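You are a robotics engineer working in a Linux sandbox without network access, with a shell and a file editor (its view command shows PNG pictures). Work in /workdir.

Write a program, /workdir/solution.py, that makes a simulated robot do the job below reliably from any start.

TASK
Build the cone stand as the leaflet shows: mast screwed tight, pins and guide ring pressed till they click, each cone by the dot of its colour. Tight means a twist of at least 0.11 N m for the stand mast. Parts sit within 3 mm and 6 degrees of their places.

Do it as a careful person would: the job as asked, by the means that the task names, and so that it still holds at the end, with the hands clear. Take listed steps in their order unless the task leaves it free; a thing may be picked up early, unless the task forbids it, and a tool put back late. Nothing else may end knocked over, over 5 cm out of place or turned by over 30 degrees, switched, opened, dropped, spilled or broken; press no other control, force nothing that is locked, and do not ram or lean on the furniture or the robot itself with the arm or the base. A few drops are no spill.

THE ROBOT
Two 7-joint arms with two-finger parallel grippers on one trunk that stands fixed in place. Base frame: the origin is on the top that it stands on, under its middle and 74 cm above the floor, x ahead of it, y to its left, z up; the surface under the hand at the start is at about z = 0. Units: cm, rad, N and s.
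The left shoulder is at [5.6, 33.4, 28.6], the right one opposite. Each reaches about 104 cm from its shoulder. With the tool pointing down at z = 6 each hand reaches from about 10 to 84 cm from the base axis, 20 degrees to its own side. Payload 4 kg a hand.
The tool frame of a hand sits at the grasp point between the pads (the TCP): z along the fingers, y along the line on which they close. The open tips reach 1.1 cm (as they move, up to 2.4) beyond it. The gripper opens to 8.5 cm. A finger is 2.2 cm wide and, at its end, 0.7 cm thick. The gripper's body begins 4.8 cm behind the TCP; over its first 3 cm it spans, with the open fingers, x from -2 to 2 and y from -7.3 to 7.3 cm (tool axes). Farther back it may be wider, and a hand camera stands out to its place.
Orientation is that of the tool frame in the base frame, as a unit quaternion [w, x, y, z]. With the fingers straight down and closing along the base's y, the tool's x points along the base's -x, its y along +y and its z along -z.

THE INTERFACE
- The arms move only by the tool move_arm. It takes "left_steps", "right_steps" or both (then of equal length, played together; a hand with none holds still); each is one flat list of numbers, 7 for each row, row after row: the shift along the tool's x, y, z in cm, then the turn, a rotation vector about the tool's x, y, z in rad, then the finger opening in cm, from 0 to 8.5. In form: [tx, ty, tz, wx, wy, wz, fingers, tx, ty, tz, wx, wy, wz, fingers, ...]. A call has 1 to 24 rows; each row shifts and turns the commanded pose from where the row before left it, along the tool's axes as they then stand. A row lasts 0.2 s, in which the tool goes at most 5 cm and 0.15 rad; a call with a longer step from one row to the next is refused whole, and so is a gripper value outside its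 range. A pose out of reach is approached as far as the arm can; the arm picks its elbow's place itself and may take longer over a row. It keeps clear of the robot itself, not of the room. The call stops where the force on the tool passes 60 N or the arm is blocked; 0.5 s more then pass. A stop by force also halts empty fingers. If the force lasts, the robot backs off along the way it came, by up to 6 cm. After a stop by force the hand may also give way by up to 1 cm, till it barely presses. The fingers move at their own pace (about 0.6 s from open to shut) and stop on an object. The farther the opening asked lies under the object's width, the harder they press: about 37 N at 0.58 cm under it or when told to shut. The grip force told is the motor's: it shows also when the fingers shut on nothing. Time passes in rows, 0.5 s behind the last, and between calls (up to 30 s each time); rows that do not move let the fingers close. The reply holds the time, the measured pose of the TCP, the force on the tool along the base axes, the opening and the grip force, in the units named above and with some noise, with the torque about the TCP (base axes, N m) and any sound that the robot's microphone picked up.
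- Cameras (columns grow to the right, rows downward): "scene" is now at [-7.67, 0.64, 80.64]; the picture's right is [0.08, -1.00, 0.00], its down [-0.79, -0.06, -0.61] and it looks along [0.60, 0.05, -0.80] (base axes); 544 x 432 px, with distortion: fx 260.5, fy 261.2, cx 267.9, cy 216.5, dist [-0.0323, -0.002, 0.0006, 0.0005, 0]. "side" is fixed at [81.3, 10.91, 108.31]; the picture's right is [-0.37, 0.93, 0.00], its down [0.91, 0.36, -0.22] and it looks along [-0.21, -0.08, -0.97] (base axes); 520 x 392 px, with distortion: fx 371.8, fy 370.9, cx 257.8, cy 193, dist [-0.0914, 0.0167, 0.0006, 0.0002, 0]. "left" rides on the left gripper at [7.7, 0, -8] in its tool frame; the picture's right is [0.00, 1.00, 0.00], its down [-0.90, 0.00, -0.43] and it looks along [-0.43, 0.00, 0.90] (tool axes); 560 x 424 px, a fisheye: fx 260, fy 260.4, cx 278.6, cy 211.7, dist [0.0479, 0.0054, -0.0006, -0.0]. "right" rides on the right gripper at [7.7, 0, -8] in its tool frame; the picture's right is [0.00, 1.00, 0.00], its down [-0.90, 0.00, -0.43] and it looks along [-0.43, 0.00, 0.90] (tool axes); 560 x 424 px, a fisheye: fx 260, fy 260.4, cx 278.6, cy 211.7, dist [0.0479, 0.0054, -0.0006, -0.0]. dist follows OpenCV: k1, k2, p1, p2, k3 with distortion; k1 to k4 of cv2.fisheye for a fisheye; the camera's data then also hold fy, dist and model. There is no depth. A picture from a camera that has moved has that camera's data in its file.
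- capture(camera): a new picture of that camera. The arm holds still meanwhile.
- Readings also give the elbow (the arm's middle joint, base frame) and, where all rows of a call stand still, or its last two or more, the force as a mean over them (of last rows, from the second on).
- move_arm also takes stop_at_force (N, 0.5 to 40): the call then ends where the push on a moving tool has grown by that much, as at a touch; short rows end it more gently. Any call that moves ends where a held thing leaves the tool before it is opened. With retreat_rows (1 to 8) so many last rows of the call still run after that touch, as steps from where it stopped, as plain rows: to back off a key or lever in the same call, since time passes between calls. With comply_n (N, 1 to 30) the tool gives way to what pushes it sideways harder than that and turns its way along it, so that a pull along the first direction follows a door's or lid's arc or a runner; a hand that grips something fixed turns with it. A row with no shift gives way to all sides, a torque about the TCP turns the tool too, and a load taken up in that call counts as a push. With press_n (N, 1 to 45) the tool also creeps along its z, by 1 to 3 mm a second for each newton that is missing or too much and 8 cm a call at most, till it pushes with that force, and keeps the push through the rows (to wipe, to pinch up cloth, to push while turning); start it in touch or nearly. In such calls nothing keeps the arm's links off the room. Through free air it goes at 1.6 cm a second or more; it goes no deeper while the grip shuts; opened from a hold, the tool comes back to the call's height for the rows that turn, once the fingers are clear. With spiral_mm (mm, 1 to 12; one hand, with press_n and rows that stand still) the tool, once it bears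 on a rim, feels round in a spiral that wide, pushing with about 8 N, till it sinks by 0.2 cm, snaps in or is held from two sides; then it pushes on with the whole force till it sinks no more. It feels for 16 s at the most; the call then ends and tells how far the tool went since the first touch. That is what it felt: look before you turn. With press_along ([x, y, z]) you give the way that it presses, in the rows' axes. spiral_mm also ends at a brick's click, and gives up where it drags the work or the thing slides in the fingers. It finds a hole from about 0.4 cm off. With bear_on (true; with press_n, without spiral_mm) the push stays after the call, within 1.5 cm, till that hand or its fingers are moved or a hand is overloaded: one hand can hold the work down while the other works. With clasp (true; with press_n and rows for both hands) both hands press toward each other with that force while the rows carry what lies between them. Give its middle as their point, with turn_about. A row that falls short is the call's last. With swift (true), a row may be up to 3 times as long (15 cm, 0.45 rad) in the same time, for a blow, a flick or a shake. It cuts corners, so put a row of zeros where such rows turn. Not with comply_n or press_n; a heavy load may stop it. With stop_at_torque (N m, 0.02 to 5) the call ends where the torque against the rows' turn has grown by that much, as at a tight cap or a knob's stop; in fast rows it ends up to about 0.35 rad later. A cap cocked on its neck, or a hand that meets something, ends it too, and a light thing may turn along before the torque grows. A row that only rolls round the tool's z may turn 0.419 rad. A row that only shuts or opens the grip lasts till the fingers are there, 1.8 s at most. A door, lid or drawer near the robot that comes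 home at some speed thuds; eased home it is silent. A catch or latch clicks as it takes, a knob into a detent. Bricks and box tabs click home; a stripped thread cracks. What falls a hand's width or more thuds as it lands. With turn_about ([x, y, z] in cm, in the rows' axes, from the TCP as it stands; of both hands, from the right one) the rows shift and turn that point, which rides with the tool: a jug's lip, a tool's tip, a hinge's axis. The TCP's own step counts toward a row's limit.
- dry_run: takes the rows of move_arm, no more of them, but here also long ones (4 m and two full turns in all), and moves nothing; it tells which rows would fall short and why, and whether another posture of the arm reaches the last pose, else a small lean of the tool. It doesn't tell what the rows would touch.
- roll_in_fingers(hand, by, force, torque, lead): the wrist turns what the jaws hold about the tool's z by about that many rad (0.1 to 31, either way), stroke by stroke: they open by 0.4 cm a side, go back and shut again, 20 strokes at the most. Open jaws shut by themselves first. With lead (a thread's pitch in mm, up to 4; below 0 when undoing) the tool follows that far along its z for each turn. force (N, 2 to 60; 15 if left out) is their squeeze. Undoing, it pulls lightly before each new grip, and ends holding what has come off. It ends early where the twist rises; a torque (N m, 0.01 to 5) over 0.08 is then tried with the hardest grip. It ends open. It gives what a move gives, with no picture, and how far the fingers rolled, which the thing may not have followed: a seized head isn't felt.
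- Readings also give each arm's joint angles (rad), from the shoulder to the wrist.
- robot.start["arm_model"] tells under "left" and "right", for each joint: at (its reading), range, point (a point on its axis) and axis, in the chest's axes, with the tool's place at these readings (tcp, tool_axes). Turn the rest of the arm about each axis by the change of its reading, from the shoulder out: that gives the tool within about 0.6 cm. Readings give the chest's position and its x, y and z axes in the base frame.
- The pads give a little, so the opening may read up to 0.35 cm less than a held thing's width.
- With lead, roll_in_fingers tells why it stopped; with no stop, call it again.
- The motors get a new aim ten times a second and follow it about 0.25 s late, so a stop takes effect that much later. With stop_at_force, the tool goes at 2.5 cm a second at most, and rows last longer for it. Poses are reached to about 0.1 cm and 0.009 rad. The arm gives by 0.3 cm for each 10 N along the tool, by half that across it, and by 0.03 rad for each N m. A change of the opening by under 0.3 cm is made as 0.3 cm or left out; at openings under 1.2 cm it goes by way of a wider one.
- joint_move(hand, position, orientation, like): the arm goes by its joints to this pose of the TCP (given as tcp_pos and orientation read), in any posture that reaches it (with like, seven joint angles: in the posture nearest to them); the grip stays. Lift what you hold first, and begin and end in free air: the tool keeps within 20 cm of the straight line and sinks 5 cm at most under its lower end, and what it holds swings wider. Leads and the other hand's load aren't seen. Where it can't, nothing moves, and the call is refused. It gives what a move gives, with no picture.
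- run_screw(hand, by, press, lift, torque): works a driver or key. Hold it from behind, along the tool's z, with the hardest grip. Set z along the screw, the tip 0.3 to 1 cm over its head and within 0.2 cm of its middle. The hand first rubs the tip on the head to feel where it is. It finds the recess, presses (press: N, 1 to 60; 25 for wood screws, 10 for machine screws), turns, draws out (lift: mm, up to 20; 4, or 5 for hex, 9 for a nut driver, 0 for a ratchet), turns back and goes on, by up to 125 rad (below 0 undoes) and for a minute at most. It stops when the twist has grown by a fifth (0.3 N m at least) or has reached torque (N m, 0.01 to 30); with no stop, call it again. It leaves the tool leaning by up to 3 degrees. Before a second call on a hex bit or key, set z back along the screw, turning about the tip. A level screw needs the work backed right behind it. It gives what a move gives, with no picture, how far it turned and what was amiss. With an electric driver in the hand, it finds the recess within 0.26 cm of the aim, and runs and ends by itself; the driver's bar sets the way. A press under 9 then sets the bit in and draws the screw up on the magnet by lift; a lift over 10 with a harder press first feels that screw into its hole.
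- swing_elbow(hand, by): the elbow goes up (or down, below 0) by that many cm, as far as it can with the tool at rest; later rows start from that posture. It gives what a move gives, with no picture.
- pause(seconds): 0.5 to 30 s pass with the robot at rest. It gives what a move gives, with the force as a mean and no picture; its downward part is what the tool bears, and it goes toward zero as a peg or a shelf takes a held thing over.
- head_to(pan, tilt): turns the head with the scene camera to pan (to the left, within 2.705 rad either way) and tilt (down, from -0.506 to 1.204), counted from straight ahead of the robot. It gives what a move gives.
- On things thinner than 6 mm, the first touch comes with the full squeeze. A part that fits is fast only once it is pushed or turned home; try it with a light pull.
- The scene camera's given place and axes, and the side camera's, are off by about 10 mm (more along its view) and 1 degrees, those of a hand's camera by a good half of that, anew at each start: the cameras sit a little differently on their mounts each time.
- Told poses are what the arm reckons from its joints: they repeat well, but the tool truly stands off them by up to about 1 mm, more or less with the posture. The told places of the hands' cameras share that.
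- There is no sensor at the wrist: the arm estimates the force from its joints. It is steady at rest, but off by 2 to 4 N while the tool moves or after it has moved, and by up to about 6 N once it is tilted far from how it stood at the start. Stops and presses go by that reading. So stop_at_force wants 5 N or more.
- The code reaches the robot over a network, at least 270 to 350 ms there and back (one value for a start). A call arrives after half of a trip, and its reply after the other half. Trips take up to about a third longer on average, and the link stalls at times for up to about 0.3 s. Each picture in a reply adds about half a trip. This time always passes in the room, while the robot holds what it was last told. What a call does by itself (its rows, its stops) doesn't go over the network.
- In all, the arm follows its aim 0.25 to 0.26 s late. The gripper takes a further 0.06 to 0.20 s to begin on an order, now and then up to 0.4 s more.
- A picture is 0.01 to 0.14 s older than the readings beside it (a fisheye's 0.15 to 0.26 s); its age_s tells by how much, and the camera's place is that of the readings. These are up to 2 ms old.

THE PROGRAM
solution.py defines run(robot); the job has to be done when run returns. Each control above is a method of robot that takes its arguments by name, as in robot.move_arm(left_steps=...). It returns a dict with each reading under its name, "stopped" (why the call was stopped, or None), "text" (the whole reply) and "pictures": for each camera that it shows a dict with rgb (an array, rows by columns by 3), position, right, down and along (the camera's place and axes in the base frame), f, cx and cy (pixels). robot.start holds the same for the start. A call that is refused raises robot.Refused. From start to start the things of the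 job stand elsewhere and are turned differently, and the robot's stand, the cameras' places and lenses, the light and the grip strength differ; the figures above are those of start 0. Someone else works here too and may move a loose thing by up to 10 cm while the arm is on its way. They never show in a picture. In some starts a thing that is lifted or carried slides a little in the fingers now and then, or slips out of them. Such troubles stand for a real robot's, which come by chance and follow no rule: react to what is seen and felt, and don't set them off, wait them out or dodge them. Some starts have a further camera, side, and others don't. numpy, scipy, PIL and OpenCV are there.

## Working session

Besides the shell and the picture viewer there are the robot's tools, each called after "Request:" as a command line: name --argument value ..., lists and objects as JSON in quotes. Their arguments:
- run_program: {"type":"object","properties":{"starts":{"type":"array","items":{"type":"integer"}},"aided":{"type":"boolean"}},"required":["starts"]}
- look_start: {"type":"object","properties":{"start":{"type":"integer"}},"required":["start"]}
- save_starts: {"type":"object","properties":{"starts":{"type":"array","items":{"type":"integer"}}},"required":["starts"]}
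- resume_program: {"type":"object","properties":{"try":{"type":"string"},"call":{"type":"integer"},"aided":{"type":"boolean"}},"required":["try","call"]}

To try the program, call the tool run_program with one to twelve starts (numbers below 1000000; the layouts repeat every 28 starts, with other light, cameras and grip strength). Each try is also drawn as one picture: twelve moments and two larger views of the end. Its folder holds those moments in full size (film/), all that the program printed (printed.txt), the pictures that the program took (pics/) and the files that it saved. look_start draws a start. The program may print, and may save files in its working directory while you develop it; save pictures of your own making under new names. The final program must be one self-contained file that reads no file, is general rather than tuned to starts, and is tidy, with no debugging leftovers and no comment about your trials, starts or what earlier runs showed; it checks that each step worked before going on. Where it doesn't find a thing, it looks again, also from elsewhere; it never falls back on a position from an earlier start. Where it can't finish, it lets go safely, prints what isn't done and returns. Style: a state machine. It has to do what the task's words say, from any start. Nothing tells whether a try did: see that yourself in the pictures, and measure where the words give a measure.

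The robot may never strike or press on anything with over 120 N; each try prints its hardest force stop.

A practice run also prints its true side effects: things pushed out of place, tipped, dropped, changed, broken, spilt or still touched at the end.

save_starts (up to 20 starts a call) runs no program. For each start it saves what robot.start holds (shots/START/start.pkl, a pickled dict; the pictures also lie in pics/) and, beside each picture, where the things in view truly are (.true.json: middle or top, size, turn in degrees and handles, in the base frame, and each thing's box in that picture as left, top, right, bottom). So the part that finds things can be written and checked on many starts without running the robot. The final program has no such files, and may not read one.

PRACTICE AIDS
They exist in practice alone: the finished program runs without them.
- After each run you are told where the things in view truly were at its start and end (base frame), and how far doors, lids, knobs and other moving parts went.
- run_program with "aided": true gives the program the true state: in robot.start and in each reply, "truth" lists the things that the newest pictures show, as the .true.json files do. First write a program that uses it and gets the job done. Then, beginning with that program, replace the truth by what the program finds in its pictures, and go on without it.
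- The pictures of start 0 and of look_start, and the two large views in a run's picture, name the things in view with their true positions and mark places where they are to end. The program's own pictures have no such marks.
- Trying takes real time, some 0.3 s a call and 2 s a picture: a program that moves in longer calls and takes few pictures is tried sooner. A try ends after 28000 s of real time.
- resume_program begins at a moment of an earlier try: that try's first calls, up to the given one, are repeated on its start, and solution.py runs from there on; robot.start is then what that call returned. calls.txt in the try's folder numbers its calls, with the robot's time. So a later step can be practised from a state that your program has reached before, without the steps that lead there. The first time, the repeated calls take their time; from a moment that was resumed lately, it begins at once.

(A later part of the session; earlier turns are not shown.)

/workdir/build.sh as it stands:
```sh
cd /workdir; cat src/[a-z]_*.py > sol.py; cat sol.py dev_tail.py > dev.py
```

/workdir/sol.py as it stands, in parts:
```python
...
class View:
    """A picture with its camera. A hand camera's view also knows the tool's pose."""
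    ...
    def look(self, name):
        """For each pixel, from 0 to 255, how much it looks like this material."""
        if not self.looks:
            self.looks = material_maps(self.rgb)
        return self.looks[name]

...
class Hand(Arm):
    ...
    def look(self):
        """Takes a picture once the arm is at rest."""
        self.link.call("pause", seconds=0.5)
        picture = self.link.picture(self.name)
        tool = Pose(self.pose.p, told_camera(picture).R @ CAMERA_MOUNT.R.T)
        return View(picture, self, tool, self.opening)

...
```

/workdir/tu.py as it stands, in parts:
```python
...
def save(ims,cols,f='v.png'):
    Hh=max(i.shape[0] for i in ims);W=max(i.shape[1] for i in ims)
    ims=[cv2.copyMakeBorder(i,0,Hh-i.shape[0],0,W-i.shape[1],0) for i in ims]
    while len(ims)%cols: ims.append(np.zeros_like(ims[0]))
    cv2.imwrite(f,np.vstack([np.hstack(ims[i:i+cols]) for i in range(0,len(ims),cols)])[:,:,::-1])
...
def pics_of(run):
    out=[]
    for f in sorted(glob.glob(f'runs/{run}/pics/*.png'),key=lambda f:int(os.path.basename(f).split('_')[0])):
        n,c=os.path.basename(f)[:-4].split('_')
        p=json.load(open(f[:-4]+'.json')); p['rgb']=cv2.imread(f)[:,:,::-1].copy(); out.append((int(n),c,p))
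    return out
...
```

```bash
cd /workdir && cat src/g_job.py
```

```text
# ---------------------------------------------------------------------------- the job

MAST_TORQUE = 0.22
THREAD_PITCH_MM = 1.25
SETBACKS_PER_PART = 7
CALIBRATION_VIEWS = ((0, 30, 0), (-1.9, 27, 12), (-0.9, 23, -8), (0, 29, 14), (0.9, 23, 8), (1.9, 27, -12))


class Job:
    """The state machine. Each state does one step, checks it and returns the next state."""

    def __init__(self, robot):
        self.link = Link(robot)
        self.hands = [Hand(self.link, name) for name in ("left", "right")]
        self.bench = Bench(self.hands)
        self.slots = self.slot = self.plan = self.hand = self.overview = None
        self.focus = None                   # where a part went missing
        self.base_lost = False
        self.views = []
        self.setbacks = collections.Counter()
        self.misses = 0                     # failed attempts with the part in its present grasp

    def run(self):
        state = self.overlook
        while state:
            try:
                state = state()
            except Setback as setback:
                print(f"{state.__name__}: {setback}")
                self.setbacks[self.slot] += 1
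                state = self.recover if self.setbacks[self.slot] <= SETBACKS_PER_PART else self.give_up

    def open_slots(self):
        filled = [part.slot for part in self.bench.parts]
        return [slot for slot in self.slots if slot not in filled]

    # ---- finding things

    def overlook(self):
        """Moves the arms out of the head camera's way and finds the base and the leaflet."""
        for hand in self.hands:
            hand.shift(max(32 - hand.pose.p[2], 0) * Z)
        for hand in self.hands:
            self.bench.park(hand)
        for pan, tilt in ((0, 1.05), (0.45, 0.9), (-0.45, 0.9)):
            self.link.call("head_to", pan=pan, tilt=tilt)
            view = View(self.link.picture("scene"))
            base, score = find_base(view, 50 * X, 45)
            leaflet, match = find_leaflet(view, base)
            if score > 0.4 and match > 0.4:
                self.overview, self.bench.base, self.bench.leaflet = view, base, leaflet
                self.bench.unseen = 10.5
                return self.calibrate
        raise Setback("the base and the leaflet are not to be seen")

    def calibrate(self):
        """Finds each hand camera's place on its tool, and the base's pose, from views of the base."""
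        bench, self.views = self.bench, []
        rough = bench.base
        for hand in self.hands:
            views, sightings = [], []
            for twist, distance, aside in CALIBRATION_VIEWS:
                view = bench.look_at(bench.base.p, distance, hand, twist, aside * hand.side)
                found = view and sight_base(view, refind_base(view, bench.base))
                if found:
                    bench.base = found[0]
                    views.append(view)
                    sightings.append(found[1])
            if len(views) < 4:
                raise Setback(f"the {hand.name} camera does not make out the base")
            mount, base, errors = fit_mount(views, sightings, bench.base)
            if max(errors) > 1.2:
                raise Setback("the views of the base do not agree")
            hand.mount, bench.base = mount, base
            for view in views:
                view.remount(mount)
            self.views += views
        eye = self.overview.camera.p
        self.overview.camera = self.overview.camera.turned(swing(rough.p - eye, bench.base.p - eye), eye)
        bench.leaflet = find_leaflet(self.overview, bench.base)[0]
        self.slots = leaflet_slots(dot_colours(self.views, bench.base))
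        return self.survey

    def survey(self):
        """Looks at the focus, then over the whole table and again from elsewhere, until no part is missing."""
        bench, rounds = self.bench, []
        if self.focus is not None:
            rounds.append([(self.focus + 7 * heading(2.5 * twist), twist) for twist in (-1.6, -0.5, 0.5, 1.6)])
        for xs, ys in (((24, 48, 72), (-46, -23, 0, 23, 46)), ((16, 38, 60, 78), (-35, -12, 12, 35))):
            aims = filter(bench.beside_leaflet, (vec(x, y, 0) for x in xs for y in ys))
            rounds.append([(aim, None) for aim in sorted(aims, key=bearing)])
        views, self.views, self.focus = self.views, [], None
        for aims in rounds:
            views += filter(None, [bench.look_at(aim, 34, twist=twist) for aim, twist in aims])
            bench.update(views)
            if bench.complete():
                break
        bench.unseen = -9.0
        return self.choose

    def relocate(self):
        """Finds the base again after it has been moved."""
        bench = self.bench
        bench.unseen = 25.0
        for hand in self.hands:
            top = max(28 - (hand.body()[:len(hand.tool_balls()), 2]).min(), 0)
            hand.shift(top * Z)
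        for hand in self.hands:
            bench.park(hand)
        free = next(hand for hand in self.hands if not hand.load)
        for twist, aside in ((0, 0), (-1.5, 10), (1.5, -10), (-0.7, -14), (0.7, 14)):
            view = bench.look_at(bench.base.p, 42, free, twist, aside)
            if view and bench.spot_base(view):
                self.base_lost, bench.unseen = False, -9.0
                return self.carry if bench.other(free).load else self.survey
        raise Setback("the base is not to be seen")

    # ---- fetching a part

    def choose(self):
        """Picks the next slot in the leaflet's order, and a part and a grasp for it."""
        bench, slots = self.bench, self.open_slots()
        if not slots:
            return self.inspect
        slots = [slot for slot in slots if slot.step == slots[0].step]
        slots.sort(key=lambda slot: -norm(slot.pose(bench.base).p))
        options = [(slot, [part]) for slot in slots for part in bench.loose() if slot.holds(part, bench.base)]
        options += [(slot, [part for part in bench.loose() if part.kind is slot.kind]) for slot in slots]
        for slot, parts in options:
            lying_mast = slot.kind is MAST and parts and not parts[0].upright
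            self.plan = passing_plan(bench, slot, parts[0]) if lying_mast else direct_plan(bench, slot, parts)
            if self.plan:
                self.link.clicked &= slot is self.slot and slot.holds(self.plan.part, bench.base)
                self.slot, self.hand, self.misses = slot, self.plan.hand, 0
                return self.approach
        raise Setback(f"no {slots[0].kind.name} is found within reach")

    def approach(self):
        """Goes above the part and makes sure that it and its neighbours are where they were seen."""
        bench, hand, plan = self.bench, self.hand, self.plan
        bench.park(bench.other(hand))
        if hand.wound_up:
            bench.park(hand)
        hand.asked = plan.part.kind.opening
        bench.travel(hand, plan.pick.shifted(approach_rise(plan.part, plan.grasp)))
        view, others = hand.look(), bench.others(plan.part)
        self.focus = plan.part.centre * [1, 1, 0]
        part, share = fit_resting([view], plan.part, others, 0.3)
        if share < 0.4 or presence([view], part, others)[1] < 0.5:
            bench.parts = others
            raise Setback(f"the {part.kind.name} is not where it was")
        for other in bench.loose():
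            seen, fill = presence([view], other, bench.others(other))
            if norm(other.centre - part.centre) < 18 and seen > 0.9 and fill < 0.25:
                bench.parts.remove(other)
                raise Setback(f"a {other.kind.name} nearby is not where it was")
        plan.pick = part.pose @ plan.part.pose.inverse() @ plan.pick
        plan.part.pose = part.pose
        return self.grasp

    def grasp(self):
        bench, hand, plan = self.bench, self.hand, self.plan
        kind, rise = plan.part.kind, approach_rise(plan.part, plan.grasp)
        hand.glide(plan.pick.shifted(rise))
        if hand.shift(plan.pick.p + 0.15 * Z - hand.pose.p, 0.5, stop_at_force=9):
            raise Setback(f"the fingers met something on their way to the {kind.name}")
        hand.centre(0 * Z, plan.pick.p)
        height = MAST_MIDDLE if plan.passing else kind.grip_height
        if not hand.closes_on(kind.width(height)):
            raise Setback(f"the fingers closed to {hand.opening} cm, not on the {kind.name}")
        bench.parts.remove(plan.part)
        held = hand.pose.inverse() @ plan.part.pose
        hand.load = Part(kind, held.shifted(-held.at(height)[1] * Y))
        if self.slot.holds(plan.part, bench.base):
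            return self.steady if kind is MAST else self.align
        hand.shift(min(rise[2], 5) * Z, 1.2)
        return self.hand_over if plan.passing else self.carry

    def fit_load(self, hand, views):
        """Refits the part in a hand. Gives it, the share of matching outline and whether it has slid."""
        tool = next(view.tool for view in views if view.hand is hand)
        part, share, slid = fit_held(views, Part(hand.load.kind, tool @ hand.load.pose), tool, self.bench.parts)
        return Part(part.kind, tool.inverse() @ part.pose), share, slid

    def hand_over(self):
        """Passes the mast from the hand that has it by its middle to the one that will screw it in."""
        bench, giver, taker = self.bench, self.hand, self.bench.other(self.hand)
        give, take = self.plan.passing
        bench.travel(giver, give)
        taker.asked = MAST.opening
        bench.travel(taker, take.shifted(-5.5 * take.axis))
        views = [giver.look(), taker.look()]
        giver.load, share, _ = self.fit_load(giver, views)
        if share < 0.3:
            raise Setback("the mast is not in the fingers as it was taken")
        mast = giver.carried.pose
        take = take.turned(swing(-take.axis, mast.axis), take.p)
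        take = Pose(mast.at(grasp_pose(MAST, MAST.grip_height, 0.0).p[2]), take.R)
        taker.glide(take.shifted(-5.5 * take.axis))
        if taker.shift(take.p - taker.pose.p, 0.5, stop_at_force=9):
            raise Setback("the fingers met the mast's head")
        taker.centre(0 * Z, take.p)
        if not taker.closes_on(MAST.grip_width):
            raise Setback("the second hand missed the mast")
        taker.load, giver.load = Part(MAST, taker.pose.inverse() @ giver.carried.pose), None
        self.hand, self.plan.passing = taker, None
        giver.grip(MAST.opening)
        giver.shift(-6 * giver.pose.axis)
        taker.load = self.fit_load(taker, [giver.look(), taker.look()])[0]
        return self.carry

    # ---- building it in

    def hover(self, slot):
        bench, hand = self.bench, self.hand
        bench.park(bench.other(hand))
        cost, pose = placing(bench, hand, slot, hand.load.pose.inverse())
        if np.isinf(cost):
            raise Setback(f"the {slot.kind.name} can't be brought to its place in this grasp")
        bench.travel(hand, pose.shifted(slot.travel()))

    def carry(self):
        self.hover(self.slot)
        return self.examine

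    def side_view(self, first, aim):
        """The other hand's view of a point near the base, placed so that both views agree on the base."""
        bench, covers = self.bench, [self.hand.carried] if self.hand.load else []
        view = bench.look_across(aim, first)
        base = view and bench.base_in(view, covers, self.slot.kind is RING)
        if base:
            view.camera = bench.base @ base.inverse() @ view.camera
        return view

    def examine(self):
        """Measures the base and the part in one picture, and in case of doubt also from the side."""
        bench, hand, kind = self.bench, self.hand, self.slot.kind
        view = hand.look()
        if not bench.track_base(view, [hand.carried], kind is RING):
            self.base_lost = True
            raise Setback("the base is not where it was")
        load, share, doubt = (hand.load, 1, True) if kind in (MAST, PIN) else self.fit_load(hand, [view])
        side = (doubt or self.misses or share < 0.5) and self.side_view(view, hand.carried.pose.at(0.5))
        if side:
            load, share, _ = self.fit_load(hand, [view, side])
        if share < 0.2:
            raise Setback(f"the {kind.name} is not in the fingers as it was taken")
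        hand.load = load
        if side and self.misses and kind is HOLDER:
            self.slot.lean = bench.pin_lean([view, side], self.slot, [hand.carried])
        return self.steady if kind is MAST else self.align

    def steady(self):
        """The free hand pins the base down with its fingertips, so that it doesn't turn with the mast."""
        bench, helper = self.bench, self.bench.other(self.hand)
        pose = steadying_pose(bench, helper)
        if pose is None:
            raise Setback("the free hand can't reach the base")
        helper.asked = 0
        bench.travel(helper, pose.shifted(3.5 * Z))
        if not helper.shift(-4.5 * Z, 0.3, stop_at_force=6):
            raise Setback("the free hand does not meet the base")
        helper.press(14, 8, bear_on=True)
        bench.track_base(self.hand.look(), [self.hand.carried])
        return self.align

    def engaged(self):
        """Whether the part in hand has entered its slot."""
        return self.link.clicked or self.slot.holds(self.hand.carried, self.bench.base)

    def align(self):
        """Brings the part upright and in line with its slot, just over it unless it is in already."""
        hand, slot, base = self.hand, self.slot, self.bench.base
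        part, place = hand.carried.pose, slot.pose(base, slot.entry + 0.7).p + slot.lean
        if self.engaged():
            place = slot.pose(base, self.height()).p
        if place[2] > part.p[2]:
            hand.shift((place[2] - part.p[2]) * Z, 0.5)
        part = Pose(place, turn(swing(part.axis, Z)) @ part.R)
        if slot.kind is RING:
            part = part.turned(wrap(base.yaw - part.yaw, np.pi / 2) * Z, part.p)
        hand.glide(part @ hand.load.pose.inverse(), 1.0)
        hand.centre(hand.load.pose.p, part.p)
        return self.insert if self.engaged() else self.enter

    def height(self):
        return self.hand.carried.pose.p[2]

    def lower(self, floor):
        """Lowers the part until it bears on something, or down to this height."""
        for force in (6, 8, 10):
            before = self.height()
            self.hand.shift(min(floor - before, -0.1) * Z, 0.33, stop_at_force=force)
            if self.height() < floor + 1.3 or self.height() > before - 0.7:
                break

    def enter(self):
        """Lowers the part slowly into the mouth of its slot, with a push only if it is held firmly."""
        hand, slot, firm = self.hand, self.slot, self.slot.kind not in TAPERED
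        hand.shift((slot.entry - 0.8 - self.height()) * Z, 0.12, stop_at_force=6)
        if self.height() > slot.entry - 0.45 and firm:
            hand.press(12)
        if self.height() > slot.entry - 0.45 and self.misses >= (1 if firm else 2):
            hand.press(9, spiral_mm=3)
        if self.height() > slot.entry - 0.35 and not self.link.clicked:
            hand.ease()
            raise Setback(f"the {slot.kind.name} does not go in")
        if slot.lean.any() and self.height() > slot.seat + 3:
            hand.shift(-slot.lean - 1.5 * Z, 0.12, stop_at_force=8)
        return self.insert

    def insert(self):
        slot = self.slot
        self.lower(slot.seat - 0.3)
        if self.height() > slot.seat + 1.0 and not self.link.clicked:
            raise Setback(f"the {slot.kind.name} does not go down to its seat")
        return {MAST: self.start_thread, PIN: self.click, RING: self.click}.get(slot.kind, self.settle)

    def settle(self):
        """Centres a part that has play on its seat."""
        bench, hand, kind = self.bench, self.hand, self.slot.kind
        view, held = hand.look(), hand.carried.pose
        bench.track_base(view, [hand.carried])
        held = held.shifted((self.slot.seat - held.p[2]) * Z)
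        part, share = fit_part([view], kind, held, bench.parts, [0.15, 0.15, 0.02, 0.005, 0.005, 1e-3])
        if share > 0.55:
            hand.load.pose = view.tool.inverse() @ part.pose
        middle = hand.load.centre
        hand.centre(middle, vec(*self.slot.pose(bench.base).p[:2], hand.pose.apply(middle)[2]))
        return self.release

    def click(self):
        """Presses ever harder until the part clicks, and then right home."""
        hand = self.hand
        for force in (16, 24, 31, 38, 45):
            if not self.link.clicked:
                hand.press(force)
        if not self.link.clicked:
            hand.shift(0.6 * hand.pressing_way, 0.2, stop_at_force=10)
        hand.press(16)
        return self.release

    def start_thread(self):
        """Gives the mast its first half turn without letting go of it."""
        bench, hand = self.bench, self.hand
        tool, mast = hand.pose, hand.carried.pose
        turns = np.arange(0.14, min(hand.twist(hand.here[None])[0] + 1.9, 3.4), 0.14)
        hand.follow([tool.turned(-angle * mast.axis, mast.p) for angle in turns],
                    press_n=8, stop_at_torque=MAST_TORQUE)
        bench.parts.append(Part(MAST, self.slot.pose(bench.base, self.slot.seat + 0.4)))
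        hand.load, self.focus = None, bench.base.p
        hand.grip(3.2)
        return self.tighten

    def tighten(self):
        """Rolls the mast down, with the hand centred on it anew for each turn, until it is tight twice."""
        bench, hand = self.bench, self.hand
        mast, tight = bench.parts[-1], 0
        for _ in range(12):
            view = hand.look()
            bench.track_base(view)
            mast.pose = self.slot.pose(bench.base, mast.pose.p[2])
            if presence([view], mast, bench.others(mast))[1] < 0.5:
                raise Setback("the mast does not stand on its stud")
            grasp = mast.pose.at(grasp_pose(MAST, MAST.grip_height, 0.0).p[2])
            hand.glide(Pose(grasp, turn(swing(hand.pose.axis, -Z)) @ hand.pose.R))
            hand.centre(0 * Z, grasp)
            reply = self.link.call("roll_in_fingers", hand=hand.name, by=6.5, lead=THREAD_PITCH_MM,
                                   torque=MAST_TORQUE)
            hand.asked, rolled = hand.opening, reply["fingers rolled"]
            mast.pose.p[2] = max(mast.pose.p[2] - rolled * THREAD_PITCH_MM / (20 * np.pi), self.slot.seat)
            tight = tight + 1 if "torque" in str(reply["stopped"]) else 0
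            if tight > 1 and rolled < 1.5:
                bench.parts.remove(mast)
                return self.release
        raise Setback("the mast does not get tight")

    def let_go(self, part):
        """Opens the fingers and lifts them clear of the part."""
        hand = self.hand
        hand.ease()
        hand.load = None
        self.bench.parts.append(part)
        hand.grip(part.kind.opening)
        hand.shift((part.pose.at(part.kind.length)[2] + 3.6 - hand.pose.p[2]) * Z, 1.5)

    def release(self):
        part = Part(self.slot.kind, self.slot.pose(self.bench.base))
        part.slot = self.slot
        self.let_go(part)
        if part.kind is MAST:
            self.bench.other(self.hand).shift(4 * Z)
        return self.verify

    def seated(self, part, views, aside, height=0.45):
        """Whether the views show a built-in part in its place, and the part as they show it, if at all."""
        others = self.bench.others(part)
        rise, lean = (0.25, 0.03) if len(views) > 1 else (0.02, 0.006)
        spread = [0.15, 0.15, rise, lean, lean, 0.05 if part.kind is RING else 1e-3]
        fitted, share = fit_part(views, part.kind, part.pose, others, spread)
        seen, fill = presence(views, fitted, others)
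        if seen < 0.5:
            return True, part
        if share < 0.3 or fill < 0.4:
            return False, None
        miss = fitted.centre - part.centre
        return norm(miss[:2]) < aside and miss[2] < height and fitted.pose.tilt < 0.08, fitted

    def check_seat(self, part, views, aside, height=0.45):
        """Takes a built-in part for a loose or a missing one unless the views show it in its place."""
        home, fitted = self.seated(part, views, aside, height)
        if not home:
            self.bench.parts = self.bench.others(part) + [fitted] * bool(fitted)
            self.focus = None if fitted else part.centre * [1, 1, 0]
            raise Setback(f"the {part.kind.name} is not home")

    def verify(self):
        """Looks at the part just set down; in case of doubt, or if it did not click, also from the side."""
        bench, part, view = self.bench, self.bench.parts[-1], self.hand.look()
        bench.track_base(view, by_mast=part.kind is RING)
        aside = 0.35 if part.kind in (MAST, RING) else 0.2 + 0.04 * self.setbacks[self.slot]
        silent = part.kind in (PIN, RING) and not self.link.clicked
        if silent or not self.seated(part, [view], aside)[0]:
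            views = [view, *filter(None, [self.side_view(view, part.centre)])]
            self.check_seat(part, views, aside, 0.2 if silent else 0.45)
        self.focus = None
        return self.choose

    def inspect(self):
        """Checks the finished stand from several sides."""
        bench = self.bench
        sights = [bench.look_at(bench.base.at(8) + 3 * hand.side * Y, 36, hand, twist, aside)
                  for hand in self.hands for twist, aside in ((-1.2, 14), (1.2, -14))]
        views = list(filter(None, sights))
        for part in bench.built():
            if part.kind not in (PIN, HOLDER):
                self.check_seat(part, views, 0.45)
        return self.finish

    # ---- ending, and what follows a setback

    def recover(self):
        """Gets the hands free, then goes on from what they hold. A part that is in its slot stays there."""
        if self.slots is None:
            return self.overlook
        self.misses += 1
        for hand in self.hands:
            if hand.load and not hand.holding:
                hand.load, self.focus = None, hand.pose.p * [1, 1, 0]
            stays = hand.load and self.engaged() and self.height() < self.slot.seat + 4
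            if stays and (self.misses > 2 or self.base_lost):
                self.focus = hand.carried.centre * [1, 1, 0]
                self.let_go(hand.carried)
            elif not hand.load and self.bench.close_by(hand):
                if hand.holding:
                    hand.grip(min(hand.opening + 1.5, 8.5))
                hand.shift(-5 * hand.pose.axis, 0.5, stop_at_force=12)
        if not any(hand.load for hand in self.hands):
            for hand in self.hands:
                hand.asked = 8.5
            begun = self.slot and any(self.slot.holds(part, self.bench.base) for part in self.bench.loose())
            return self.relocate if self.base_lost else self.choose if begun and self.focus is None else self.survey
        over_slot = norm((self.hand.carried.pose.p - self.slot.pose(self.bench.base).p)[:2]) < 1.5
        if over_slot and self.misses < 4 and not self.base_lost:
            return self.examine
        self.hand.shift(2.5 * Z, 0.5, stop_at_force=12)
        if self.base_lost:
            return self.relocate
        return self.put_back if self.misses > 3 else self.hand_over if self.plan.passing else self.carry

    def put_back(self):
        """Sets the part down where it was taken from, to take it anew."""
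        bench, kind, place = self.bench, self.hand.load.kind, self.plan.part.pose.p
        self.hover(Slot(None, kind, bench.base.local(place), 3.0, 1.0))
        self.lower(-0.3)
        self.focus = place * [1, 1, 0]
        self.let_go(self.hand.carried)
        return self.survey

    def give_up(self):
        """Puts down what is held, takes the hands away and tells what is left to do."""
        steps = [self.put_back] if self.hand and self.hand.load and not self.plan.passing else []
        for step in steps + [self.withdraw]:
            try:
                step()
            except Setback as setback:
                print(f"give_up: {setback}")
        left = [slot.kind.name for slot in self.open_slots()] if self.slots else ["everything"]
        print("Not done:", ", ".join(left) or "the last check of the stand")
        return None

    def withdraw(self):
        for hand in self.hands:
            if hand.load:
                hand.shift((1 - (hand.carried.balls[:, 2]).min()) * Z, 0.5, stop_at_force=8)
                hand.load = None
            if hand.holding:
                hand.grip(min(hand.opening + 2, 8.5))
                hand.shift(8 * Z)
        for hand in self.hands:
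            self.bench.park(hand)

    def finish(self):
        self.withdraw()
        print("The cone stand is built.")
        return None


def run(robot):
    Job(robot).run()
```

```bash
cd /workdir && cat dev_tail.py tu.py t32.py t16.py; ls runs | tail -30
```

```text
# ======== development only
import pickle, time, traceback, sys, builtins
OUT = []
def say(*a): OUT.append(' '.join(map(str, a)))
def print(*a, **k): say('!!', *a); builtins.print(f'{REC[0].t:.0f}s [{len(REC[0].log)-1}]', *a)
REC = []; DROPS = 0
def dump_pose(p): return None if p is None else (p.p.copy(), p.R.copy())
NAMES = {'stand mast': 'mast', 'spool pin': 'pin', 'cone holder': 'holder', 'guide ring': 'guide ring', **{f'{c} rayon cone': f'{c} cone' for c in COLOURS}}
class Recorder:
    def __init__(s, robot):
        s.r = robot; s.start = robot.start; s.Refused = robot.Refused; s.job = None; s.state = ''; s.t = 0; s.truth = []
        s.log = [('start', {}, s.slim(robot.start), None)]
    def slim(s, r):
        r = dict(r)
        if 'pictures' in r: r['pictures'] = {c: {k: v for k, v in p.items() if k != 'rgb'} for c, p in r['pictures'].items()}
        return r
    def belief(s):
        j = s.job; b = j.bench
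        return dict(state=s.state, base=dump_pose(b.base), leaflet=dump_pose(b.leaflet), hand=j.hand and j.hand.name,
                    slot=j.slot and (j.slot.kind.name, j.slot.place), parts=[(p.kind.name, dump_pose(p.pose), bool(p.slot)) for p in b.parts],
                    hands={h.name: dict(mount=dump_pose(h.mount), opening=h.opening, tool=dump_pose(h.pose), load=h.load and (h.load.kind.name, dump_pose(h.load.pose))) for h in j.hands})
    def true_error(s, part):
        c = [t for t in s.truth if NAMES.get(t['name']) == part.kind.name]
        if not c: return ''
        t = min(c, key=lambda t: norm(part.centre - t['centre']))
        return f' ERR {P3(part.centre - t["centre"])} tilt {np.degrees(part.pose.tilt):.0f}/{t.get("tilt", 0)}'
    def dropping(s, name, kw):
        j = s.job
        if not DROPS or name != 'move_arm' or s.state not in ('carry', 'hand_over') or not j.hand.load or j.hand.name + '_steps' not in kw or len(kw) > 1: return None
        if 'rng' not in s.__dict__:
            s.rng = np.random.default_rng(int(abs(s.start['left_tcp_pos'][0] * 1000 + s.start['right_tcp_pos'][1] * 77777)))
            s.todo = list(s.rng.choice(['mast', 'pin', 'holder', 'cone', 'ring'], DROPS, replace=False, p=[.12, .22, .24, .28, .14])); say('DROPS', s.todo)
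        kind = j.hand.load.kind.name.split()[-1]; rows = np.reshape(kw[j.hand.name + '_steps'], (-1, 7))
        if kind not in s.todo or len(rows) < 5 or (kind not in ('mast', 'ring') and s.rng.random() < 0.35): return None
        s.todo.remove(kind); i = s.rng.integers(0, min(len(rows) - 2, 14)); rows = rows[:i + 3].copy(); rows[i:, 6] = min(j.hand.opening + 1.6, 8.5)
        rows = np.vstack([rows, np.zeros((4, 7))]); r = s.r.move_arm(**{j.hand.name + '_steps': rows.ravel().tolist()})
        r['stopped'] = 'dropped on purpose'; print('DROP', kind, 'at', r[j.hand.name + '_tcp_pos']); return r
    def __getattr__(s, name):
        def f(**kw):
            bel = s.belief()
            try:
                r = s.dropping(name, kw) or getattr(s.r, name)(**kw)
            except s.Refused as e:
                s.log.append((name, kw, 'REFUSED ' + str(e), bel)); say('REFUSED', name, e); raise
            s.log.append((name, kw, s.slim(r), bel)); s.t = r.get('time_s', s.t)
            if name == 'capture' and 'truth' in r: s.truth = r['truth'] if isinstance(r['truth'], list) else r['truth'].get('things', [])
            opts = {k: v for k, v in kw.items() if 'steps' not in k and 'along' not in k}
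            j = s.job; info = ''
            if name == 'move_arm' and s.state in DETAIL and j.hand.load and j.hand.name + '_steps' in kw:
                old, j.link.readings = j.link.readings, r
                c = j.bench.base.inverse() @ j.hand.carried.pose
                info = f'at {P3(c.p - j.slot.place)} ax {np.round(c.axis[:2], 3).tolist()} F {j.hand.reading("contact_force")} op {j.hand.opening}'
                j.link.readings = old
            if name == 'roll_in_fingers': info = f'rolled {r.get("fingers rolled")}'; opts = ''
            if info or r.get('stopped') or r.get('heard') or name == 'joint_move':
                st = str(r.get('stopped') or '')
                say(f'      [{len(s.log)-1}]', name.replace('move_arm', ''), opts or '', 'touch' if 'as much as was asked' in st else st[:150], r.get('heard') or '', info)
            if r.get('heard') and s.state not in ('click',): builtins.print(f'{s.t:.0f}s heard', r['heard'], 'in', s.state)
            if name == 'dry_run' and 'fall short' in r['text']: say('      dry', r['text'][:200])
            return r
        return f
DETAIL = ('align', 'enter', 'insert', 'settle', 'click', 'start_thread')
def P3(v): return np.round(v, 2).tolist()
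def deg(R): return np.round(np.degrees(Rotation.from_matrix(R).as_rotvec()), 1).tolist()
def instrument(rec):
    def wrap_state(name):
        f = getattr(Job, name)
        def g(self):
            t = time.process_time(); rec.state = name
            try: return f(self)
            finally:
                h = self.hand; b = self.bench; info = ''
                if name == 'choose' and self.plan: p = self.plan; info = f'{p.part.kind.name} at {P3(p.part.centre)} {p.hand.name} cost {p.cost:.1f} lean {np.degrees(np.pi-p.grasp.tilt):.0f} -> {P3(self.slot.pose(b.base).p)}'
                if name in ('overlook', 'calibrate', 'relocate') and b.base: info = f'base {P3(b.base.p)} {np.degrees(b.base.yaw):.1f} leaflet {P3(b.leaflet.p)} {np.degrees(b.leaflet.yaw):.0f}'
                if name == 'survey': info = f'{len(b.parts)}: ' + ' | '.join(f'{p.kind.name[:4]} {np.round(p.centre,1).tolist()}' + ('' if p.upright else 'L') for p in b.loose())
                if name == 'approach': info = f'{P3(self.plan.part.centre)}'
                if name in ('grasp', 'hand_over', 'examine') and h.load: info = f'op {h.opening} in hand {P3(h.load.pose.p)} axis {np.round(h.load.pose.axis,3).tolist()} base {P3(b.base.p)} {np.degrees(b.base.yaw):.1f}'
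                if name in ('tighten', 'verify'): info = f'base {P3(b.base.p)} {np.degrees(b.base.yaw):.1f}'
                say(f'{rec.t:6.0f}s [{len(rec.log)-1}] cpu {time.process_time()-t:4.1f} {name} {info}')
        g.__name__ = name
        setattr(Job, name, g)
    for n in 'overlook calibrate survey choose approach grasp hand_over carry examine steady align enter insert settle click start_thread tighten release verify recover give_up finish put_back inspect relocate'.split():
        if hasattr(Job, n): wrap_state(n)
    fp = fit_part
    def fit_logged(views, kind, pose, *a, **k):
        part, share = fp(views, kind, pose, *a, **k)
        caller = traceback.extract_stack()[-2].name
        if rec.state != 'survey' and caller not in ('fit_held', '<genexpr>', 'fit_resting'): say(f'      fit {caller} {kind.name} x{len(views)} share {share:.2f} moved {P3(part.pose.p-pose.p)} {deg(part.pose.R@pose.R.T)}' + rec.true_error(part))
        return part, share
    globals()['fit_part'] = fit_logged
    def logged(name):
        f = globals()[name]
        def g(views, part, *a):
            r = f(views, part, *a)
            if rec.state != 'survey': say(f'      {name} {part.kind.name} x{len(views)} share {r[1]:.2f} {"SLID" if r[2:] and r[2] else ""} moved {P3(r[0].pose.p-part.pose.p)} {deg(r[0].pose.R@part.pose.R.T)}' + rec.true_error(r[0]) + ' was' + rec.true_error(part).split('tilt')[0])
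            return r
        globals()[name] = g
    logged('fit_held'); logged('fit_resting')
def run(robot):
    rec = Recorder(robot); REC.append(rec); instrument(rec); t = time.time()
    try: rec.job = Job(rec); rec.job.run()
    except Exception: builtins.print(traceback.format_exc()); say(traceback.format_exc())
    finally:
        if type(robot).__name__ != "Mock":
            pickle.dump(rec.log, open('log.pkl', 'wb')); open('dev.txt', 'w').write('\n'.join(OUT) + '\n')
import pickle,glob,json,sys,time
from sol import *
class H:  # stand-in for a hand
    def __init__(s): s.mount=CAMERA_MOUNT
def qR(q): return Rotation.from_quat([q[1],q[2],q[3],q[0]]).as_matrix()
OFF={'left':vec(0.019,-0.013,0.022),'right':vec(-0.074,-0.1,-0.096)}
def mk(pic,hand,opening,off):
    t=told_camera(pic).shifted(-off)@CAMERA_MOUNT.inverse()
    return View(pic,hand,t,opening)
def old(f,h,hand,op=None):
    pic,r=pickle.load(open(f,'rb')); return mk(pic,hand,r.get(h+'_opening',8.5) if op is None else op,OFF[h])
def start(s):
    d=pickle.load(open(f'shots/{s}/start.pkl','rb')); V={}
    for c,p in d['pictures'].items():
        if c in('left','right'): V[c]=View(p,H(),Pose(d[c+'_tcp_pos'],qR(d[c+'_orientation'])),8.5)
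        else: V[c]=View(p)
    th={}
    for f in glob.glob(f'shots/{s}/pics/*.true.json'):
        for t in json.load(open(f))['things']: th[(t['name'],tuple(t['centre']))]=t
    return d,V,list(th.values())
def draw(v,parts,others=(),sc=2,mask=True,box=None):
    im=np.clip(v.rgb*(1 if not mask else (0.75+0.25*v.usable[...,None]))+(0 if not mask else (1-v.usable[...,None])*np.array([0,40,0])),0,255).astype(np.uint8)
    im=cv2.resize(im,None,fx=sc,fy=sc,interpolation=cv2.INTER_CUBIC)
    allp=[]
    for p in parts:
        for pts,n,o,w,sw in part_edges(v,p,[q for q in list(parts)+list(others) if q is not p],2):
            u=v.project(pts); allp.append(u)
            for a,oo,ww in zip(u,o,w):
                cv2.circle(im,tuple(((a+0.5)*sc*8-4).astype(int)),6,(0,255,0) if ww>0.2 and abs(oo)<1.1 else (255,0,0),-1,shift=3)
    if box and allp and len(np.vstack(allp)):
        c=(np.vstack(allp).min(0)+np.vstack(allp).max(0))/2*sc
        im=cv2.getRectSubPix(im,(box,box),tuple(map(float,c)))
    return im
def save(ims,cols,f='v.png'):
    Hh=max(i.shape[0] for i in ims);W=max(i.shape[1] for i in ims)
    ims=[cv2.copyMakeBorder(i,0,Hh-i.shape[0],0,W-i.shape[1],0) for i in ims]
    while len(ims)%cols: ims.append(np.zeros_like(ims[0]))
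    cv2.imwrite(f,np.vstack([np.hstack(ims[i:i+cols]) for i in range(0,len(ims),cols)])[:,:,::-1])
def hands0():
    out={}
    for h in ('left','right'):
        hd=H(); vs=[old(f'runs/004_start0/cal_{h}_{i}.pkl',h,hd) for i in range(9)]
        b,sc=find_base(vs[0]); b,n=fit_base(vs[0],b,[])
        m,b,e=fit_mount(vs,[base_marks(v,b,[],0.6) for v in vs],b); hd.mount=m; out[h]=hd
    return out
def truth_parts(th):
    out=[]
    for t in th:
        n=t['name']; c=vec(*t['centre'])
        if 'rayon' in n: out.append(Part(CONES[n.split()[0]],Pose(c-5*Z)))
        elif 'holder' in n: out.append(Part(HOLDER,Pose(c-2.1*Z)))
        elif 'pin' in n: out.append(Part(PIN,Pose(c-4.4*Z)))
        elif 'ring' in n: out.append(Part(RING,Pose(c-1.35*Z,turn(np.radians(t['yaw'])*Z))))
        elif 'mast' in n:
            a=heading(np.radians(t['yaw'])-np.pi/2); a=a if abs(t['yaw'])>20 else -a; out.append(Part(MAST,Pose(c-10.6*a,turn(swing(Z,a)))))
    return out
def mounts0():
    out={}
    for h,m in pickle.load(open('mounts0.pkl','rb')).items():
        out[h]=H(); out[h].mount=m
    return out
def profile_view(v,part,rmax=3.0,res=0.01,pad=0.8):
    """picture resampled on the plane through the axis that faces the camera"""
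    e=part.pose.local(v.camera.p); side=heading(bearing(e)+np.pi/2)
    hs=np.arange(part.kind.length+pad,-pad,-res); rs=np.arange(-rmax,rmax,res)
    pts=hs[:,None,None]*Z+rs[None,:,None]*side
    im=np.clip(255*(v.read(v.rgb,v.project(part.pose.apply(pts)),cv2.INTER_CUBIC).clip(0,255)/255)**0.6,0,255).astype(np.uint8).copy()
    for s in part.kind.solids:
        for sg in(-1,1):
            cv2.polylines(im,[np.c_[(sg*s.r+rmax)/res,(hs[0]-s.h)/res].astype(np.int32)],False,(255,0,0),1)
    return im
import os
def pics_of(run):
    out=[]
    for f in sorted(glob.glob(f'runs/{run}/pics/*.png'),key=lambda f:int(os.path.basename(f).split('_')[0])):
        n,c=os.path.basename(f)[:-4].split('_')
        p=json.load(open(f[:-4]+'.json')); p['rgb']=cv2.imread(f)[:,:,::-1].copy(); out.append((int(n),c,p))
    return out
def raw_views(run,s,count=None):
    d,V,th=start(s); hands={}; off={}
    for h in('left','right'):
        hands[h]=H(); hands[h].name=h
        off[h]=told_camera(d['pictures'][h]).p-(Pose(d[h+'_tcp_pos'],qR(d[h+'_orientation']))@CAMERA_MOUNT).p
    vs=[]
    for n,c,p in pics_of(run):
        if n and c in hands:
            v=mk(p,hands[c],8.5,off[c]); v.n=n; vs.append(v)
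            if len(vs)==count: break
    return vs,hands,th
def load(run):
    """log entries, with the pictures put back"""
    log=pickle.load(open(f'runs/{run}/log.pkl','rb')); pics=[x for x in pics_of(run) if x[0]>0]
    i=0
    for e in log[1:]:
        if e[0]=='capture' and not isinstance(e[2],str):
            c=e[1]['camera']
            while pics[i][1]!=c: i+=1
            e[2]['pictures'][c]['rgb']=pics[i][2]['rgb']; e[2]['n']=pics[i][0]; i+=1
    return log
def log_views(log):
    hands={}
    for h in('left','right'): hands[h]=H(); hands[h].name=h
    vs=[]
    for k,(name,kw,r,b) in enumerate(log):
        if name=='capture' and kw['camera'] in hands:
            h=kw['camera']; bh=b['hands'][h]; pic=r['pictures'][h]; v=mk(pic,hands[h],bh['opening'],bh['offset']) if 'offset' in bh else View(pic,hands[h],Pose(bh['tool'][0],told_camera(pic).R@CAMERA_MOUNT.R.T),bh['opening']); v.k=k; v.n=r['n']; v.bel=b; v.reply=r; vs.append(v)
    return vs,hands
def true_things(s): return start(s%28)[2]
def calibrated(run,s=None):
    s=int(run.split('start')[1]) if s is None else s
    log=load(run); vs,hands=log_views(log); th=true_things(s)
    T=[t for t in th if 'base' in t['name']][0]; base=level_pose([*T['centre'][:2],np.radians(T['yaw'])])
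    for h,hd in hands.items():
        cv=[v for v in vs if v.hand is hd and v.bel['state']=='calibrate']; sg=[]
        for v in cv:
            b,sc=find_base(v,base.p,4); b=level_pose([*b.p[:2],base.yaw+wrap(b.yaw-base.yaw,np.pi/2)])
            sg.append(base_marks(v,fit_base(v,b,[])[0],[],0.4))
        hd.mount,b,e=fit_mount(cv,sg,base)
    for v in vs: v.remount(v.hand.mount)
    return log,vs,b,th
_tp=truth_parts
def cached(r):
    f=f'cache/{r}.pkl'
    if not os.path.exists(f):
        os.makedirs('cache',exist_ok=True)
        log,vs,base,th=calibrated('014_start'+r)
        pickle.dump(([(v.reply['pictures'][v.hand.name],v.hand.name,(v.hand.mount.p,v.hand.mount.R),(v.tool.p,v.tool.R),v.opening,v.bel['state']) for v in vs],(base.p,base.R),vs[-1].bel['leaflet'],th),open(f,'wb'))
    raw,base,leaf,th=pickle.load(open(f,'rb')); vs=[]
    for pic,h,m,t,op,st in raw:
        hd=H(); hd.name=h; hd.mount=Pose(*m); v=View(pic,hd,Pose(*t),op); v.state=st; vs.append(v)
    base=Pose(*base); aim=lambda v: v.tool.apply(CAMERA_MOUNT.p+34*vec(-0.3,0,0.954))
    cal=[v for v in vs if v.state=='calibrate']; sv=sorted([v for v in vs if v.state=='survey'],key=lambda v:norm(aim(v)-base.p))
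    return cal,sv,base,Pose(*leaf),truth_parts(th)
KINDS={k.name:k for k in KIT}
def replay(run):
    log=load(run); vs,hands=log_views(log)
    for v in vs:
        v.hand.mount=Pose(*log[-1][3]['hands'][v.hand.name]['mount']); v.remount(v.hand.mount); v.state=v.bel['state']
        v.base=v.bel['base'] and Pose(*v.bel['base']); v.parts=[Part(KINDS[n],Pose(*p)) for n,p,s in v.bel['parts']]
        l=v.bel['hands'][v.hand.name]['load']; v.load=l and Part(KINDS[l[0]],v.tool@Pose(*l[1]))
    return log,vs
from tu import *
def lg(c): c=np.log(c+8); return np.array([c[...,0]-c[...,1],c[...,2]-c[...,1]]).T
PL=np.vstack([r*heading(angles(4)) for r in (3.5,5.5,7.5)]+[3.0*CORNERS])+BASE_TOP*Z
def white(rgb):
    s=cv2.GaussianBlur(rgb.astype(np.float32),(0,0),1).reshape(-1,3); v=s.max(1); l=lg(s)
    ok=(v>np.percentile(v,70))&(v<250)&(abs(l).max(1)<0.3)
    return np.median(l[ok],0)
seen=set()
for f in sorted(glob.glob('runs/0[12][0-9]_start*/log.pkl'),reverse=True):
    run=f.split('/')[1]; s=int(run.split('start')[1])
    if s in seen or int(run[:3])<14: continue
    seen.add(s); log=pickle.load(open(f,'rb'))
    th=true_things(s); out=[]
    bel=[e[3] for e in log[1:] if e[3]['base'] and e[3]['state']=='survey']
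    fs=sorted(glob.glob(f'runs/{run}/pics/*.png'),key=lambda f:int(os.path.basename(f).split('_')[0]))
    for cam in('scene','left','right'):
        cols=[];wh=[]
        for g in [x for x in fs if x.endswith(cam+'.png')][1:1+(1 if cam=='scene' else 4)]:
            p=json.load(open(g[:-4]+'.json')); p['rgb']=cv2.imread(g)[:,:,::-1].copy(); v=View(p)
            b=Pose(*bel[0]['base']) if bel else find_base(v,50*X,45)[0]
            cols.append(v.read(v.rgb,v.project(b.apply(PL)))); wh.append(white(v.rgb))
        if cols: c=np.median(np.vstack(cols),0); out.append(f'{cam[0]} {c.astype(int).tolist()} {np.round(lg(c),2).tolist()} w{np.round(np.median(wh,0).astype(float),2).tolist()}')
    print(s,*[o.replace(', ',',') for o in out])
from tu import *
import sys, sol
for r in sys.argv[1:]:
    cal,sv,base,leaf,TP=cached(r)
    allowed=lambda p: np.any(abs(leaf.local(p)[:2])>[21,9.65])
    log=[]; cf=confirmed
    def spy(v,p,o):
        q,part=cf(v,p,o); log.append((q,part)); return q,part
    sol.confirmed=spy
    t=time.time(); parts=find_parts(cal+sv,[],allowed); errs=[]
    for p in TP:
        c=[q for q in parts if q.kind is p.kind]
        d=min([q.centre-p.centre for q in c],key=norm,default=None)
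        errs.append('MISS' if d is None or norm(d)>2 else f'{norm(d[:2]):.1f}/{d[2]:.1f}')
    true=lambda q:any(p.kind is q.kind and norm(p.centre-q.centre)<1 for p in TP)
    print(r,len(parts),f'{time.time()-t:.0f}s',' '.join(p.kind.name[:2]+':'+e for p,e in zip(TP,errs) if e=='MISS' or max(abs(float(x)) for x in e.split('/'))>0.15),
      '| worst true %.2f'%min(q for q,p in log if p in parts and true(p)),'false',[(p.kind.name[:2],round(float(q),2),p.centre.round().tolist()) for q,p in log if q and not true(p)],flush=True)
017_start70
018_start45
019_start45
019_start60
019_start62
019_start63
019_start65
019_start66
019_start67
019_start68
019_start69
019_start70
020_start100
020_start102
020_start103
020_start104
020_start107
020_start66
020_start86
020_start87
020_start92
020_start99
021_start105
021_start106
021_start108
021_start109
021_start110
021_start111
021_start112
021_start113
```

```bash
cd /workdir && sh build.sh && cp sol.py solution.py && cp -r src src_v4 && export OMP_NUM_THREADS=1 OPENBLAS_NUM_THREADS=1 && cat > t33.py <<'E'
from tu import *
ims=[]
for run in ('021_start108','021_start105','020_start100'):
    ps=[p for n,c,p in pics_of(run) if c=='scene' and n>0]
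    v=View(ps[0]); ims+= [v.rgb, np.dstack([v.look('table')]*3), np.dstack([v.look('white')]*3)]
save(ims,3)
E
python t33.py
```

```text
(no output)
```

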